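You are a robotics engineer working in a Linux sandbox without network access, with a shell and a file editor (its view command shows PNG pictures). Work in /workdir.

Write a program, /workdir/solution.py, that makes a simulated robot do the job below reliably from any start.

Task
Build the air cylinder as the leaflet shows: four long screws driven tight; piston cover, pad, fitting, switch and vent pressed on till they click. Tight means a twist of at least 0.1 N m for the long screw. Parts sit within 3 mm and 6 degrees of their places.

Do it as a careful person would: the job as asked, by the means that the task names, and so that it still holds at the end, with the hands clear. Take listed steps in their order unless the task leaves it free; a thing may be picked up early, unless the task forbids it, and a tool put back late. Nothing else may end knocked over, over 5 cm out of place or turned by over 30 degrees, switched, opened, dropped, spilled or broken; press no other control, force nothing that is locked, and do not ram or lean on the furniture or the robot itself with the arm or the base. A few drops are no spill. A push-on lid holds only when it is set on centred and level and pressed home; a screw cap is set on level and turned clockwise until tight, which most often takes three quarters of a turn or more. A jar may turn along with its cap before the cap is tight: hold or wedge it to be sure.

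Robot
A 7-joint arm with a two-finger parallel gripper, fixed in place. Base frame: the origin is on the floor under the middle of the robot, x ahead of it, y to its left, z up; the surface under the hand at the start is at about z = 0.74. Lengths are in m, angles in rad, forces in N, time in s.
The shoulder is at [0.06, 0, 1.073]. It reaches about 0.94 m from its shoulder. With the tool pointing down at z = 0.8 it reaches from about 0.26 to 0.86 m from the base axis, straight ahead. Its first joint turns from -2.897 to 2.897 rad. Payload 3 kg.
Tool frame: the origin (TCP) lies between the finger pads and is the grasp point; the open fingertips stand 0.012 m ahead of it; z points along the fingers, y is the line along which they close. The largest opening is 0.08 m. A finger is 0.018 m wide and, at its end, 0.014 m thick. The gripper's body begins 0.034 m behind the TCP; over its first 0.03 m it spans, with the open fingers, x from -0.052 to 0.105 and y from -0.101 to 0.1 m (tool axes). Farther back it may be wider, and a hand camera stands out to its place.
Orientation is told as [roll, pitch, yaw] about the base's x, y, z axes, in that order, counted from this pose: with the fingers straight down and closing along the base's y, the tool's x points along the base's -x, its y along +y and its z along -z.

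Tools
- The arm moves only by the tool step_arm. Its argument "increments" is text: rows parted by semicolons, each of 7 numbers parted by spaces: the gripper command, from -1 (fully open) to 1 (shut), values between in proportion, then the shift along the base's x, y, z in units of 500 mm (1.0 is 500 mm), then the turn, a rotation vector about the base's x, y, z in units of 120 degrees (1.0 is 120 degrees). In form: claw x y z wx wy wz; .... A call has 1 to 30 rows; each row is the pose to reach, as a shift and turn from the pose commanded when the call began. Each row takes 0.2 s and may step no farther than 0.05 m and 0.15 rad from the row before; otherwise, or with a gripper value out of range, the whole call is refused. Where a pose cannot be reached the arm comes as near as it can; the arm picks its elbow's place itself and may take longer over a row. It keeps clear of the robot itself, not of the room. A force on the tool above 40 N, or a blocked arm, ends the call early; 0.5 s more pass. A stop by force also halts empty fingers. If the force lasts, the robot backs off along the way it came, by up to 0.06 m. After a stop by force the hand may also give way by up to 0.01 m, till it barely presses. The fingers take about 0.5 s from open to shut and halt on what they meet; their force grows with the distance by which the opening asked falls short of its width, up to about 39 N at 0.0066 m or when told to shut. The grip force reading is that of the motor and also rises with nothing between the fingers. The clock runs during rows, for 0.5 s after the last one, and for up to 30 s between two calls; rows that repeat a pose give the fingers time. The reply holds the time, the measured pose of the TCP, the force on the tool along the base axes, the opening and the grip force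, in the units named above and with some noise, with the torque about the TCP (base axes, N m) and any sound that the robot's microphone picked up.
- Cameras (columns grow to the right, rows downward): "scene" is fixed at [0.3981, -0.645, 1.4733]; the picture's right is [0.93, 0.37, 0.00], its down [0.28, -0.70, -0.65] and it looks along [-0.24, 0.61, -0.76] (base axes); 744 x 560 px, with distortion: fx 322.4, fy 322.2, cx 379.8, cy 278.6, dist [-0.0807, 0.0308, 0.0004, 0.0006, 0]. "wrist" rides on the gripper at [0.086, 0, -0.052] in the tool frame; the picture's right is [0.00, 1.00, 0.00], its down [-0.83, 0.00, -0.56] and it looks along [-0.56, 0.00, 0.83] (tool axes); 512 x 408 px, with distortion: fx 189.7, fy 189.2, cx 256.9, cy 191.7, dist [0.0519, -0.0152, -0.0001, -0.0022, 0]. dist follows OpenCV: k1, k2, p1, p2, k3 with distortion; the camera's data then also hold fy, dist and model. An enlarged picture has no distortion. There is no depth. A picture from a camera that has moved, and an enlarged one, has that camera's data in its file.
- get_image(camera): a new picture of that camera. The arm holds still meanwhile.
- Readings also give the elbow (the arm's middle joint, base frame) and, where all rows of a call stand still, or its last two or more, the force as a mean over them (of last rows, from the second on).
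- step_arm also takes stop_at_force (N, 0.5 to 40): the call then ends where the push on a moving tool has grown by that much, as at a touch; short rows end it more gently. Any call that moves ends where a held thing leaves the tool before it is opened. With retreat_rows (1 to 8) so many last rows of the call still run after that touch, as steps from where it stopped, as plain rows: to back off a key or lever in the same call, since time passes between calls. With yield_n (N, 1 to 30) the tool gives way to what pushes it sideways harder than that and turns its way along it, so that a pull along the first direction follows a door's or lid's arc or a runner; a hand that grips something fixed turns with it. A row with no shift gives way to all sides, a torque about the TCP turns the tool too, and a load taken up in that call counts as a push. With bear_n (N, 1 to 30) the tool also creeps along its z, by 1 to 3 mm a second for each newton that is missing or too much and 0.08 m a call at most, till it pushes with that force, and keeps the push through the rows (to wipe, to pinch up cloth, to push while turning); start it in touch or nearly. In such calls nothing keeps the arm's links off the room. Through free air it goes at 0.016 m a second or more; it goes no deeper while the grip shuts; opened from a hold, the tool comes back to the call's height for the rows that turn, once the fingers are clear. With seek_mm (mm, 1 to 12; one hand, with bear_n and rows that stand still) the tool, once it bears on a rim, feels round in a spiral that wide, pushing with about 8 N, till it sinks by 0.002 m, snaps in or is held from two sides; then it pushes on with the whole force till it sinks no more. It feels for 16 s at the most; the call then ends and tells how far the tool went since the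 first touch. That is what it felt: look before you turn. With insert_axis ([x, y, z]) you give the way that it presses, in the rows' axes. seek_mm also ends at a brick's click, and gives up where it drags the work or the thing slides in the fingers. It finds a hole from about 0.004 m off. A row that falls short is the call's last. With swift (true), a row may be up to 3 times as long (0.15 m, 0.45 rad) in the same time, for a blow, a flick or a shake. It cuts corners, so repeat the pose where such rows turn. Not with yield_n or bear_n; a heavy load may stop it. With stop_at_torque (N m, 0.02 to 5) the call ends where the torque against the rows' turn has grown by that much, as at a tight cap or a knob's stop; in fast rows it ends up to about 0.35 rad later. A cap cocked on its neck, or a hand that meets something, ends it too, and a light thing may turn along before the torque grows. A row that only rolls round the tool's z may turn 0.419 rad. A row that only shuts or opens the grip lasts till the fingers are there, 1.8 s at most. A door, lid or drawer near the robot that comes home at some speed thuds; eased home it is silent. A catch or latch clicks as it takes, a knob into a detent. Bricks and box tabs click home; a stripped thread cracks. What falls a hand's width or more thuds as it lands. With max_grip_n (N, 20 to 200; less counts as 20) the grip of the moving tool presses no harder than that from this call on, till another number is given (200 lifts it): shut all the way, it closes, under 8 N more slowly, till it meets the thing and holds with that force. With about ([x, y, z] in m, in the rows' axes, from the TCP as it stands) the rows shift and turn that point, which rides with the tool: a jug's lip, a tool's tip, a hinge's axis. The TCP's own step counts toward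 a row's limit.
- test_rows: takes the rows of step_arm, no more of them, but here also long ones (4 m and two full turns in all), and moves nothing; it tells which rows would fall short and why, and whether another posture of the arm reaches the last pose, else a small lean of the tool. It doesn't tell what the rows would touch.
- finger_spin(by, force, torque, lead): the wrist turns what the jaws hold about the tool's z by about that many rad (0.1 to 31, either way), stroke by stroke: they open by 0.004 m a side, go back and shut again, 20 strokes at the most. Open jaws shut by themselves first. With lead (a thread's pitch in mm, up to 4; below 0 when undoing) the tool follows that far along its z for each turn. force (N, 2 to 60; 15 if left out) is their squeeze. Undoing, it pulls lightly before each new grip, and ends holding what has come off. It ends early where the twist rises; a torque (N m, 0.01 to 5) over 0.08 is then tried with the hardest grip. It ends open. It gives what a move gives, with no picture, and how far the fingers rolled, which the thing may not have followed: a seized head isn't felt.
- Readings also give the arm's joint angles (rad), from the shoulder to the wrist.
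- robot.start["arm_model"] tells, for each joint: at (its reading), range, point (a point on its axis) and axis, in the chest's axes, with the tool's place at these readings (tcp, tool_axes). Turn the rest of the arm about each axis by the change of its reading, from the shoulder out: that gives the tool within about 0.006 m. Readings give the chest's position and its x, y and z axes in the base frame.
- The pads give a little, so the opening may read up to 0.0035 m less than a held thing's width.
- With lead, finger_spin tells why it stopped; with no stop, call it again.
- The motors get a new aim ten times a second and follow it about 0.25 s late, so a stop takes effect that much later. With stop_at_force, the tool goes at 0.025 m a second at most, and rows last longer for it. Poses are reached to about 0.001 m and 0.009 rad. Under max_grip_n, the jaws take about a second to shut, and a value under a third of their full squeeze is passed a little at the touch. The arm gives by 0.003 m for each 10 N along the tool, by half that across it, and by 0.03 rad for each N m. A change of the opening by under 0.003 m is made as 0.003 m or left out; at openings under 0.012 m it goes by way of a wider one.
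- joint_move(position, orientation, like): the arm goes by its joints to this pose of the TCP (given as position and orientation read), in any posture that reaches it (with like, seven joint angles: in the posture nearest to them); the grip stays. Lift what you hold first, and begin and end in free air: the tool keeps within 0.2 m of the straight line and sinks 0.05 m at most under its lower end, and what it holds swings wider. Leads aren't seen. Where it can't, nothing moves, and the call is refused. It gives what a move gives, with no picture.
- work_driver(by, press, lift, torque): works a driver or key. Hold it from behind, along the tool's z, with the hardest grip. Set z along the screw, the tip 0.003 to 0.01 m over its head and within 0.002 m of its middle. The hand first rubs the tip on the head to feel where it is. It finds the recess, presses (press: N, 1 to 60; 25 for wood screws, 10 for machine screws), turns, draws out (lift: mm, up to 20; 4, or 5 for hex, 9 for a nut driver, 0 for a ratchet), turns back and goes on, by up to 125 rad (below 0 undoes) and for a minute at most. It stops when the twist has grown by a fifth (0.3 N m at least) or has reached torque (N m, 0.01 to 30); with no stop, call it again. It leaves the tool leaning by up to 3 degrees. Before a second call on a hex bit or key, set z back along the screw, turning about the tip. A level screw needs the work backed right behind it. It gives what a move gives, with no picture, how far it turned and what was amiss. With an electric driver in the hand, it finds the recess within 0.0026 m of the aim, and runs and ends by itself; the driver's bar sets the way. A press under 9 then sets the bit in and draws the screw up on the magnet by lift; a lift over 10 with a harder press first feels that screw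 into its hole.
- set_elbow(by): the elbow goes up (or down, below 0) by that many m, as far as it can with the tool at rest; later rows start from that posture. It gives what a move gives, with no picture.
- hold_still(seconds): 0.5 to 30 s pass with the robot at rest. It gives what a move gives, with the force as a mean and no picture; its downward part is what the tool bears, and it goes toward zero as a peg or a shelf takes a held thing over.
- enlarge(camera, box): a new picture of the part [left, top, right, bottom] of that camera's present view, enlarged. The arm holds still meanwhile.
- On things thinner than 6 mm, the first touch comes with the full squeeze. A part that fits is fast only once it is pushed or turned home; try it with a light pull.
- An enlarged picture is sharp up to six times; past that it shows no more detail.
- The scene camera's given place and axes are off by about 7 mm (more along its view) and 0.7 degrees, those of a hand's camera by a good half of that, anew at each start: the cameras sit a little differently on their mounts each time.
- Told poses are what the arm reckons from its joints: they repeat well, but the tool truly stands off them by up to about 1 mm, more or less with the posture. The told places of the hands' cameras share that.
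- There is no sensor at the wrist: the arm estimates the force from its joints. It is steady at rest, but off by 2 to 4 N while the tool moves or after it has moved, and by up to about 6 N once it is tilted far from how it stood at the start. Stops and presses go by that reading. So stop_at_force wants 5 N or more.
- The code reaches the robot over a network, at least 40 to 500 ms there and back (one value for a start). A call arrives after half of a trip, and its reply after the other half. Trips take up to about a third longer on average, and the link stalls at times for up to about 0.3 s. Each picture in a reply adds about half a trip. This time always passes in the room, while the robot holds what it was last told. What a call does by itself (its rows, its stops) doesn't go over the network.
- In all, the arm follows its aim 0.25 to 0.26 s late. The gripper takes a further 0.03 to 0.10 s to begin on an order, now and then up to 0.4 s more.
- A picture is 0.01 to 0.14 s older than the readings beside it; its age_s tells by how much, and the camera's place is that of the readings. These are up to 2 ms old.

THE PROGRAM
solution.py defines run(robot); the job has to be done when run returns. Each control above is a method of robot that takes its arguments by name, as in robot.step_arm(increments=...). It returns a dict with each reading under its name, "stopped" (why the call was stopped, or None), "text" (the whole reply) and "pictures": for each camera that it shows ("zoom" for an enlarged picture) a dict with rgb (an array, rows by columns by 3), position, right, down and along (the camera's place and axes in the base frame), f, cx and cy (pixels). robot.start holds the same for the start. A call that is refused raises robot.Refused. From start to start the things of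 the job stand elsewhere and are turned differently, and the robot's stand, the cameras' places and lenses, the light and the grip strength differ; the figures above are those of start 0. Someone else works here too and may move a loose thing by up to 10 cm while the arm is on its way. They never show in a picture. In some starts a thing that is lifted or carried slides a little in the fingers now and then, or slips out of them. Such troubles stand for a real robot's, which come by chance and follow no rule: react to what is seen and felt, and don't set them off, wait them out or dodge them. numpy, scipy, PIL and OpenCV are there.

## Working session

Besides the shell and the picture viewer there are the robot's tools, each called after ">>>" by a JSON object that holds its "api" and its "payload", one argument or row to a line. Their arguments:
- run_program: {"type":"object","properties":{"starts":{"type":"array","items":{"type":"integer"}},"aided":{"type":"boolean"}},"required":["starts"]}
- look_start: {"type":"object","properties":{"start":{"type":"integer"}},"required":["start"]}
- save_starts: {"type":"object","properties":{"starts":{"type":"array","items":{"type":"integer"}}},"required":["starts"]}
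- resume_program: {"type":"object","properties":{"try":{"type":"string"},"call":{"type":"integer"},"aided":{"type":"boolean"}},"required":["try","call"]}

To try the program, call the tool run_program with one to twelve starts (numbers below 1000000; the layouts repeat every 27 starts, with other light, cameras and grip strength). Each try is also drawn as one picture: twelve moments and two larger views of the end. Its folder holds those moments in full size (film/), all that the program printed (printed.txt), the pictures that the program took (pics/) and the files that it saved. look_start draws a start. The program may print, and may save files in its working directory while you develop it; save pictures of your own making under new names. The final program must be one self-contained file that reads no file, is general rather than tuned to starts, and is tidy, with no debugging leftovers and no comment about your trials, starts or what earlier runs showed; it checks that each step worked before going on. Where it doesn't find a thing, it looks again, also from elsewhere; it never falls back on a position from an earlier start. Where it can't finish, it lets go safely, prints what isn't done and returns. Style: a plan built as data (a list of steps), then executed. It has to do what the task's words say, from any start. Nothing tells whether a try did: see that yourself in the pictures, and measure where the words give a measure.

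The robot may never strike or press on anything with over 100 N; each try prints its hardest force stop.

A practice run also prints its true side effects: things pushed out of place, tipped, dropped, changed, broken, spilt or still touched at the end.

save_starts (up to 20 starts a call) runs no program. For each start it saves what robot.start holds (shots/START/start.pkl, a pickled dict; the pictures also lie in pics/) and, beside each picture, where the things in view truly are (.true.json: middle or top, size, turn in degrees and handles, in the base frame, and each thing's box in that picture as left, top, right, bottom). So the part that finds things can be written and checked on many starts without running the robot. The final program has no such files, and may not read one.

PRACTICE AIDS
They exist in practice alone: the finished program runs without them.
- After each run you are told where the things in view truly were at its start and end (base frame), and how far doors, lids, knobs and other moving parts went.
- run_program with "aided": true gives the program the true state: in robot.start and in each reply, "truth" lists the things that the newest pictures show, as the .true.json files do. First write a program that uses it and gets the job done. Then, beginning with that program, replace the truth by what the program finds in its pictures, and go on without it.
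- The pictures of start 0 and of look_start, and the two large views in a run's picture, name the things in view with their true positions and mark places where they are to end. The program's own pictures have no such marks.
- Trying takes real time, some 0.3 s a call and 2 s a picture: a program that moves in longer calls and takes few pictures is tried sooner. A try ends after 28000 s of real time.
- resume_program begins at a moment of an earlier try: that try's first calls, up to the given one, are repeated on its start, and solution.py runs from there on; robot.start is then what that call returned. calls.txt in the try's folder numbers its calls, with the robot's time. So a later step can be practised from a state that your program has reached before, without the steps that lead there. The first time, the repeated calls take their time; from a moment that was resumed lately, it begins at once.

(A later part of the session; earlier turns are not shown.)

```bash
cd /workdir; ls; ls dev dev/src; wc -l dev/src/*.py
```

```text
dev
pics
runs
shots
solution.py
start0
dev:
base.py
cal1.py
cal2.py
cal3.py
cal4.py
cal5.py
cal6.py
col1.py
d1.py
d2.py
d3.py
e1.py
e2.py
e3.py
e4.py
eye4.pkl
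found
hand.py
leaf.png
lib.py
m0.png
m12.png
m6.png
mont.py
p1.py
rect.py
show.png
show.py
show2.png
src
stitch.py
sv.py
t.py
tr.py

dev/src:
10_basics.py
20_shapes.py
30_models.py
40_sight.py
45_finding.py
50_arm.py
60_room.py
70_survey.py
80_grasp.py
  105 dev/src/10_basics.py
  178 dev/src/20_shapes.py
  164 dev/src/30_models.py
  222 dev/src/40_sight.py
  212 dev/src/45_finding.py
  213 dev/src/50_arm.py
  119 dev/src/60_room.py
  151 dev/src/70_survey.py
  115 dev/src/80_grasp.py
 1479 total
```

```bash
cd /workdir; cat dev/src/10_basics.py dev/src/20_shapes.py
```

```text
"""Builds the air cylinder of the leaflet.

The wrist camera is calibrated on the fixture and the bench is surveyed. Every
part is then measured where it lies, gripped clear of its neighbours, measured
again in the fingers, set in its place and checked there.
"""
from copy import copy
from dataclasses import dataclass, field, replace
from functools import cached_property, lru_cache

import cv2
import numpy as np
from scipy.optimize import least_squares
from scipy.spatial import cKDTree
from scipy.spatial.transform import Rotation

MM = 0.001
DEG = np.pi / 180
EX, EY, UP = np.eye(3)
BENCH_Z = 0.74
SKIN_STEP = 4 * MM
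TOOL_DOWN = np.diag([-1.0, 1.0, -1.0])
WIDE_OPEN = 0.08


class Trouble(Exception):
    """A step did not work as it should."""


# ---------------------------------------------------------------- geometry

def unit(v):
    return v / (np.linalg.norm(v, axis=-1, keepdims=True) + 1e-12)


def length(v):
    return float(np.linalg.norm(v))


def flat(v):
    return np.array([v[0], v[1], 0.0])


def turn(rotvec):
    return cv2.Rodrigues(np.asarray(rotvec, float))[0]


def turn_between(a, b):
    """The shortest turn that takes direction a to direction b."""
    return turn(unit(np.cross(a, b)) * angle_between(a, b))


def rotvec_of(rot):
    return Rotation.from_matrix(rot).as_rotvec()


def angle_between(a, b):
    return float(np.arctan2(length(np.cross(a, b)), np.dot(a, b)))


def heading(v):
    return float(np.arctan2(v[1], v[0]))


def wrap(angle, period=2 * np.pi):
    return (angle + period / 2) % period - period / 2


def pose(p=(0, 0, 0), rot=None):
    t = np.eye(4)
    t[:3, 3] = p
    if rot is not None:
        t[:3, :3] = rot
    return t


def inverse(t):
    return pose(-t[:3, :3].T @ t[:3, 3], t[:3, :3].T)


def apply(t, points):
    return np.asarray(points, float) @ t[:3, :3].T + t[:3, 3]


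def shifted(t, by):
    return pose(t[:3, 3] + by, t[:3, :3])


def nudged(t, x, pivot=None):
    """The pose shifted by x[:3] and turned by x[3:] about a pivot, or else its own origin."""
    rot = turn(x[3:6])
    pivot = t[:3, 3] if pivot is None else pivot
    return pose(pivot + x[:3] + rot @ (t[:3, 3] - pivot), rot @ t[:3, :3])


def blend(a, b, share):
    rot = turn(share * rotvec_of(b[:3, :3] @ a[:3, :3].T)) @ a[:3, :3]
    return pose(a[:3, 3] + share * (b[:3, 3] - a[:3, 3]), rot)


def tool_axes(yaw, tilt=0.0):
    """Fingers down with the camera behind them as seen along yaw; a positive
    tilt raises the camera's side."""
    return turn(UP * yaw) @ turn(EY * tilt) @ TOOL_DOWN

# ---------------------------------------------------------------- shapes

def box_crossing(points, way, half):
    """How far from the points lines along way enter and leave a box about the origin."""
    rate = 1 / np.where(np.abs(way) < 1e-9, 1e-9, way)
    middle, span = -points * rate, half * np.abs(rate)
    enter, leave = (middle - span).T, (middle + span).T
    return np.maximum(np.maximum(enter[0], enter[1]), enter[2]), np.minimum(np.minimum(leave[0], leave[1]), leave[2])


class Block:
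    """A box between two corners, with rounded edges, in mm."""

    def __init__(self, paint, low, high, rounding=0.0):
        self.paint, self.rounding, self.lines = paint, rounding * MM, []
        low, high = np.array(low) * MM, np.array(high) * MM
        self.centre, self.half = (low + high) / 2, np.abs(high - low) / 2

    def distance(self, points):
        q = np.abs(points - self.centre) - self.half
        return np.linalg.norm(np.maximum(q, 0), axis=-1) + np.minimum(q.max(-1), 0)

    def hides(self, points, way):
        enter, leave = box_crossing(points - self.centre, way, self.half - 0.3 * self.rounding - 0.1 * MM)
        return np.minimum(leave, 1) > np.maximum(enter, 0)

    def outline(self, eye):
        """The twelve edges, each where an eye sees it on its rounding."""
        lines, core = [], self.half - self.rounding
        for along, u, v in (np.roll(np.eye(3), k, 0) for k in range(3)):
            for out in (u + v, u - v, v - u, -u - v):
                middle = self.centre + core * out
                side = unit(u * ((eye - middle) @ v) - v * ((eye - middle) @ u))
                side *= np.sign(side @ out)
                way = side if (side * out >= 0).all() else unit(out)
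                lines.append(middle + self.rounding * way + np.outer([-1, 1], core * along))
        return lines

    def skin(self):
        step = max(SKIN_STEP, length(self.half) / 25)
        ticks = [np.linspace(-h, h, int(2 * h / step) + 2) for h in self.half]
        grid = np.stack(np.meshgrid(*ticks), -1).reshape(-1, 3)
        return self.centre + grid[(np.abs(grid) > self.half - 1e-9).any(1)]


class Lathe:
    """A turned body, from its outer and inner profiles: (radius, height) in mm."""

    def __init__(self, paint, outer, inner=(), edges=True):
        self.paint = paint
        self.outer = np.array(outer, float) * MM
        self.inner = np.array(inner, float).reshape(-1, 2) * MM
        low, high = self.outer[0, 1], self.outer[-1, 1]
        self.centre = UP * (low + high) / 2
        self.half = np.array([self.outer[:, 0].max(), self.outer[:, 0].max(), (high - low) / 2])
        self.bands = [(a, b) for a, b in zip(self.outer, self.outer[1:]) if b[1] > a[1]]
        self.lines = [circle(r / MM, z / MM) for r, z in [*self.outer, *self.inner] if edges]

    def distance(self, points):
        """The distance from the body with its bore filled."""
        r, z = np.hypot(points[..., 0], points[..., 1]), points[..., 2]
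        gaps = []
        for a, b in self.bands:
            side, end = r - max(a[0], b[0]), np.maximum(a[1] - z, z - b[1])
            gaps.append(np.hypot(np.maximum(side, 0), np.maximum(end, 0))
                        + np.minimum(np.maximum(side, end), 0))
        return np.min(gaps, 0)

    def contains(self, points):
        r, z = np.hypot(points[..., 0], points[..., 1]), points[..., 2]
        slack = 0.1 * MM
        inside = (z > self.outer[0, 1] + slack) & (z < self.outer[-1, 1] - slack)
        for dz in (-slack / 2, slack / 2):
            inside &= r < np.interp(z + dz, self.outer[:, 1], self.outer[:, 0]) - slack
            if len(self.inner):
                inside &= r > np.interp(z + dz, self.inner[:, 1], self.inner[:, 0]) + slack
        return inside

    def hides(self, points, way):
        enter, leave = box_crossing(points - self.centre, way, self.half)
        enter, leave = np.maximum(enter, 0), np.minimum(leave, 1)
        hidden = leave > enter
        steps = enter[hidden, None] + (leave - enter)[hidden, None] * np.linspace(0.05, 1, 32) ** 2
        hidden[hidden] = self.contains(points[hidden, None] + steps[..., None] * way[hidden, None]).any(1)
        return hidden

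    def outline(self, eye):
        """The lines along which the body's sides turn away from an eye."""
        lines = []
        for a, b in self.bands:
            slope = (b[0] - a[0]) / (b[1] - a[1])
            cos = (a[0] + slope * (eye[2] - a[1])) / (np.hypot(eye[0], eye[1]) + 1e-9)
            if abs(cos) < 1 and b[1] - a[1] > 2 * MM:
                for side in (-1, 1):
                    out = turn(UP * (heading(eye) + side * np.arccos(cos)))[:, 0]
                    lines.append(np.array([out * r + UP * z for r, z in (a, b)]))
        return lines

    def skin(self):
        bore = self.inner if len(self.inner) else self.outer[[0, -1]] * [0, 1]
        rim = np.vstack([bore[:1], self.outer, bore[::-1] if len(self.inner) else bore[1:]])
        rings = []
        for a, b in zip(rim, rim[1:]):
            for r, z in np.linspace(a, b, int(length(b - a) / SKIN_STEP) + 2)[:-1]:
                phi = np.linspace(0, 2 * np.pi, int(2 * np.pi * r / SKIN_STEP) + 2)[:-1]
                rings.append(np.stack([r * np.cos(phi), r * np.sin(phi), z + 0 * phi], 1))
        return np.vstack(rings)


class Coil(Lathe):
    """A wire spring, in mm. Its outline is that of the wire, and it hides nothing."""

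    def __init__(self, paint, radius, wire, height, turns):
        super().__init__(paint, [(radius + wire, 0), (radius + wire, height)],
                         [(radius - wire, 0), (radius - wire, height)], edges=False)
        share = np.linspace(0, 1, 200)
        phi = 2 * np.pi * turns * share
        self.path = MM * np.stack([radius * np.cos(phi), radius * np.sin(phi), wire + share * (height - 2 * wire)], 1)
        self.wire = wire * MM

    def hides(self, points, way):
        return np.zeros(len(points), bool)

    def outline(self, eye):
        side = self.wire * unit(np.cross(np.gradient(self.path, axis=0), eye - self.path))
        return [self.path + side, self.path - side]


def circle(radius, z, at=(0, 0)):
    phi = np.linspace(0, 2 * np.pi, 97)
    return MM * np.stack([at[0] + radius * np.cos(phi), at[1] + radius * np.sin(phi), z + 0 * phi], 1)


def rectangle(x0, y0, x1, y1, z):
    corners = MM * np.array([[x0, y0, z], [x1, y0, z], [x1, y1, z], [x0, y1, z]])
    return [corners[[i, (i + 1) % 4]] for i in range(4)]


def ring(paint, outer, inner, height, bevel=1.0, lead=1.0):
    ro, ri = outer / 2, inner / 2
    side = [(ro - bevel, 0), (ro, bevel), (ro, height - bevel), (ro - bevel, height)]
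    bore = [(ri + lead, 0), (ri, lead), (ri, height - lead), (ri + lead, height)]
    return Lathe(paint, side if bevel else side[1:3], bore if lead else bore[1:3])


class Shape:
    """Solid bodies and further visible lines, in a thing's own frame."""

    def __init__(self, *solids, lines=()):
        self.solids = solids
        self.lines = [line for solid in solids for line in solid.lines] + list(lines)
        skins = [solid.skin() for solid in solids]
        self.skin = np.vstack(skins)
        self.paints = np.repeat([solid.paint for solid in solids], [len(skin) for skin in skins])
        self.centre = (self.skin.min(0) + self.skin.max(0)) / 2
        self.radius = float(np.linalg.norm(self.skin - self.centre, axis=1).max())

    def distance(self, points):
        return np.min([solid.distance(points) for solid in self.solids], 0)

    def hides(self, points, eye):
        """Which points the shape hides from an eye, all in the shape's frame."""
        return np.any([solid.hides(points, eye - points) for solid in self.solids], 0)

    def edges(self, eye, step):
        """Points along the lines that an eye sees, and the lines' directions there."""
        points, ways = [], []
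        for line in self.lines + [line for solid in self.solids for line in solid.outline(eye)]:
            run = np.r_[0, np.cumsum(np.linalg.norm(np.diff(line, axis=0), axis=1))]
            count = max(2, round(run[-1] / step))
            at = (np.arange(count) + 0.5) / count * run[-1]
            points.append(np.stack([np.interp(at, run, line[:, k]) for k in range(3)], 1))
            ways.append(unit(np.diff(line, axis=0))[np.searchsorted(run, at) - 1])
        points, ways = np.vstack(points), np.vstack(ways)
        seen = ~self.hides(points, eye)
        return points[seen], ways[seen]
```

```bash
cd /workdir; cat dev/src/30_models.py
```

```text
# ---------------------------------------------------------------- the things of the job

@dataclass(eq=False)
class Grip:
    """A way to hold a thing, in mm and degrees."""
    point: tuple                # midway between the fingers, in the thing's frame
    width: float
    depth: float = 9            # how far the fingertips go down past the point
    spins: tuple = ()           # turns of the hand about the thing's axis; any if it is round


@dataclass(eq=False)
class Kind:
    """What is known of a sort of thing beforehand."""
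    name: str
    shape: Shape
    rests: list                 # the ways it stands or lies, as poses over a point of the bench
    folds: int = 0              # how often it looks the same in a turn about its axis; 0 if round
    grips: tuple = ()
    flips: bool = False         # either end may be up
    lean: float = 1 * DEG       # how far it may lean from a rest
    rise: float = 1 * MM        # how far it may lie above a rest

    def likenesses(self, steps=24):
        """The turns in its own frame that leave it as it was."""
        spins = [pose(rot=turn(UP * a)) for a in np.linspace(0, 2 * np.pi, self.folds or steps, endpoint=False)]
        flip = pose(2 * self.shape.centre * UP, turn(EY * np.pi))
        return spins + [flip @ spin for spin in spins if self.flips]


@dataclass(eq=False)
class Thing:
    kind: Kind
    pose: np.ndarray

    @property
    def centre(self):
        return apply(self.pose, self.kind.shape.centre)

    @property
    def skin(self):
        return apply(self.pose, self.kind.shape.skin)

    def distance(self, points):
        return self.kind.shape.distance(apply(inverse(self.pose), points))

    def hides(self, points, eye):
        back = inverse(self.pose)
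        return self.kind.shape.hides(apply(back, points), apply(back, eye))


def standing(height=0.0):
    return pose(UP * height * MM)


def lying(near, far):
    """The rest of a turned body on two points of its profile, (radius, height) in mm."""
    rot = turn(EY * (np.pi / 2 + np.arctan2(near[0] - far[0], far[1] - near[1])))
    return pose(-rot @ np.array([near[0], 0, near[1]]) * MM, rot)


def ring_kind(name, paint, outer, inner, bevel=1.0):
    return Kind(name, Shape(ring(paint, outer, inner, 8, bevel)), [standing()], 0, [Grip((0, 0, 4), outer, 3)], True)


def rack_kind(name, x, y, height):
    return Kind(name, Shape(Block("wood", (-x, -y, 0), (x, y, height))), [standing()], 2)


BOLTS = [(x, y) for x in (-21.05, 21.05) for y in (-21.05, 21.05)]
PORT, POCKET, VENT_HOLE = (52.2, 0), (-49.7, 0), (0, 46.6)

FIXTURE = Kind("fixture", Shape(
    Block("grey", (-90, -55, 0), (90, 55, 12), 0.7),
    Block("grey", (-63.3, -29, 12), (67.7, 29, 34), 0.5),
    Block("yellow", (-70, -53, 11.7), (70, -47.4, 12.1)),
    Lathe("steel", [(19.8, 34), (19.8, 42.5), (18.3, 44)], [(6.05, 34), (6.05, 43), (7.05, 44)]),
    lines=[circle(5.67, 34, at) for at in BOLTS] + [circle(5.1, 34, PORT)] + rectangle(-55.1, -7.4, -44.3, 7.4, 34),
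), [standing()], 1)
LEAFLET = Kind("leaflet", Shape(Block("paper", (-211, 0, -2), (211, 301, 0))),
               [pose(UP * 2 * MM, turn(EX * 60 * DEG))], 1)
DRIVER_RACK = rack_kind("driver rack", 95, 35, 70)
SCREW_RACK = rack_kind("screw rack", 85, 30, 58)
SWITCH_RACK = rack_kind("switch rack", 105, 30, 22)
CAP_HOLDER = rack_kind("cap holder", 55, 25, 11.3)
GASKET_HOLDER = Kind("gasket holder", Shape(
    Block("wood", (-30, -35, 0), (30, 35, 8)), Block("wood", (-8, -30, 8), (8, 30, 16))), [standing()], 2)
HAND_DRIVER = Kind("hand driver", Shape(
    Lathe("lemon", [(10, 85), (11, 105), (15, 130), (15, 185), (11, 197)])), [standing()])
DRIVER = Kind("electric driver", Shape(
    Block("scarlet", (-21.5, -21.5, 116), (21.5, 21.5, 226), 5),
), [standing()], 2)

SWITCH = Kind("switch", Shape(
    Block("orange", (-4, -6, 0), (4, 6, 14), 1), Block("orange", (-6, -8, 14), (6, 8, 54), 1.3),
    lines=[circle(2, 54)]), [standing(8)], 2,
    [Grip((0, 0, 44), 16, spins=(0, 180)), Grip((0, 0, 44), 12, spins=(90, 270))])
GASKET = Kind("gasket", Shape(ring("red", 49.8, 40.3, 4, 0, 0)), [standing(16)], 0, [Grip((0, 0, 3), 50, 3.5)], True)
FITTING = Kind("fitting", Shape(
    Lathe("steel", [(2.9, 0), (3.9, 1), (3.9, 11.6), (8.7, 11.6), (8.7, 17.8)]),
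    Lathe("black", [(7.25, 17.8), (7.25, 33.7)]),
    Lathe("blue", [(7.6, 33.7), (7.6, 37.6)])), [lying((8, 14), (7.6, 37))], 0, [Grip((0, 0, 29), 15)], lean=3 * DEG)
ROD = Kind("rod", Shape(
    Lathe("steel", [(4.8, 0), (5.8, 1), (5.8, 8), (18.5, 8), (18.5, 13)]),
    Lathe("steel", [(10, 13), (10, 37), (9, 38)]),
    Lathe("steel", [(8, 38), (8, 141.5), (7, 142.5), (5, 142.5), (5, 154.5), (4, 155.5)]),
), [standing(), lying((18.5, 13), (8, 142))], 0,
    [Grip((0, 0, 131), 16), Grip((0, 0, 95), 16), Grip((0, 0, 70), 16)], rise=4 * MM)
SEAL = ring_kind("seal", "blue", 39.3, 20.6)
MAGNET = ring_kind("magnet", "brown", 37.1, 20.7)
COVER = ring_kind("piston cover", "white", 37.1, 16.5, 0)
SPRING = Kind("spring", Shape(Coil("steel", 11.5, 1, 39.5, 7)), [standing()], 0, [Grip((0, 0, 30), 25)], True)
BUMPER = ring_kind("bumper", "yellow", 30.1, 16.5)
BARREL = Kind("barrel", Shape(ring("grey", 48, 40.3, 100, 0.5, 1.2)), [standing()], 0, [Grip((0, 0, 96), 48, 7)], True)
CAP = Kind("front cap", Shape(
    Block("grey", (-28.8, -28.8, 0), (28.8, 59.6, 18), 0.5),
    Lathe("grey", [(18.8, -6), (19.8, -5), (19.8, 0)], edges=False),
    lines=[circle(3.9, 18, at) for at in BOLTS] + [circle(12.2, 18), circle(4.85, 18, VENT_HOLE)],
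), [pose(UP * 7 * MM, turn(EX * -6 * DEG))], 1,
    [Grip((0, y, 14), 57.6, 5, (90, 270)) for y in (16, 34, -2)], lean=8 * DEG, rise=4 * MM)
SCREW = Kind("long screw", Shape(
    Lathe("steel", [(2.3, 0), (3, 0.7), (3, 130.5), (5.4, 130.5), (5.4, 133.6), (4.5, 134.5)])),
    [standing(8)], 0, [Grip((0, 0, 119), 6)])
BUSH = Kind("bush", Shape(
    Lathe("brass", [(10.75, 0), (10.75, 16.5), (15, 16.5), (15, 20.5), (14.5, 21)], [(8.3, 0), (8.3, 20), (9.3, 21)]),
), [standing()], 0, [Grip((0, 0, 19), 30, 5)])
WIPER = ring_kind("wiper", "green", 26, 16.5)
PAD = Kind("pad", Shape(Lathe("black", [(18, 0), (18, 20.7), (15.2, 23.5)])), [standing()], 0, [Grip((0, 0, 14), 36)])
VENT = Kind("vent", Shape(
    Lathe("brass", [(2.95, 0), (3.95, 1), (3.95, 11), (9.3, 11), (9.3, 17)]),
    Lathe("ochre", [(8.5, 17), (7.5, 42), (5.5, 44)])), [lying((8.5, 14), (7.5, 42))], 0,
    [Grip((0, 0, 31), 16)], lean=3 * DEG)

LOOSE = [FITTING, ROD, SEAL, MAGNET, SEAL, COVER, SPRING, BUMPER, BARREL, CAP, BUSH, WIPER, PAD, VENT]
FURNITURE = {       # with what belongs to each piece, in its frame
    LEAFLET: [(LEAFLET, pose([0, 0.301, 0], turn(EX * -120 * DEG)))],
    DRIVER_RACK: [(DRIVER, pose([-0.043, 0, 0])), (HAND_DRIVER, pose([0.04, 0, 0]))],
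    SCREW_RACK: [(SCREW, pose([x, 0, 0.008])) for x in (-0.06, -0.02, 0.02, 0.06)],
    SWITCH_RACK: [(SWITCH, pose([0.075, 0, 0.008]))],
    GASKET_HOLDER: [(GASKET, standing(16))],
    CAP_HOLDER: [],
}


@lru_cache
def fingers_shape(opening_mm):
    """The fingers in the tool's frame."""
    gap = opening_mm / 2
    return Shape(*[Block("black", (-x, side * (gap + y0), z0), (x, side * (gap + y1), z1)) for side in (-1, 1)
                   for x, y0, y1, z0, z1 in [(9, 0, 14, -6, 12), (10, 4, 20, -20, -6), (11, 4, 27, -35, -20)]])


PALM = Shape(Block("white", (-23, -104, -50), (23, 104, -34)), Block("white", (-28, -104, -70), (28, 104, -50)),
             Block("white", (-32, -104, -104), (32, 104, -70)), Block("black", (-53, -16, -77), (-23, 16, -34)))
WRIST = Shape(Block("black", (23, -7, -92), (75, 7, -55)), Block("black", (70, -16, -72), (106, 16, -35)),
              Block("white", (-45, -45, -170), (45, 45, -104)), Block("white", (-33, -95, -152), (33, 95, -104)))


@lru_cache
def hand_kind(opening_mm):
    """What the wrist camera can see of the hand."""
    return Kind("hand", Shape(*fingers_shape(opening_mm).solids, *PALM.solids), [])
```

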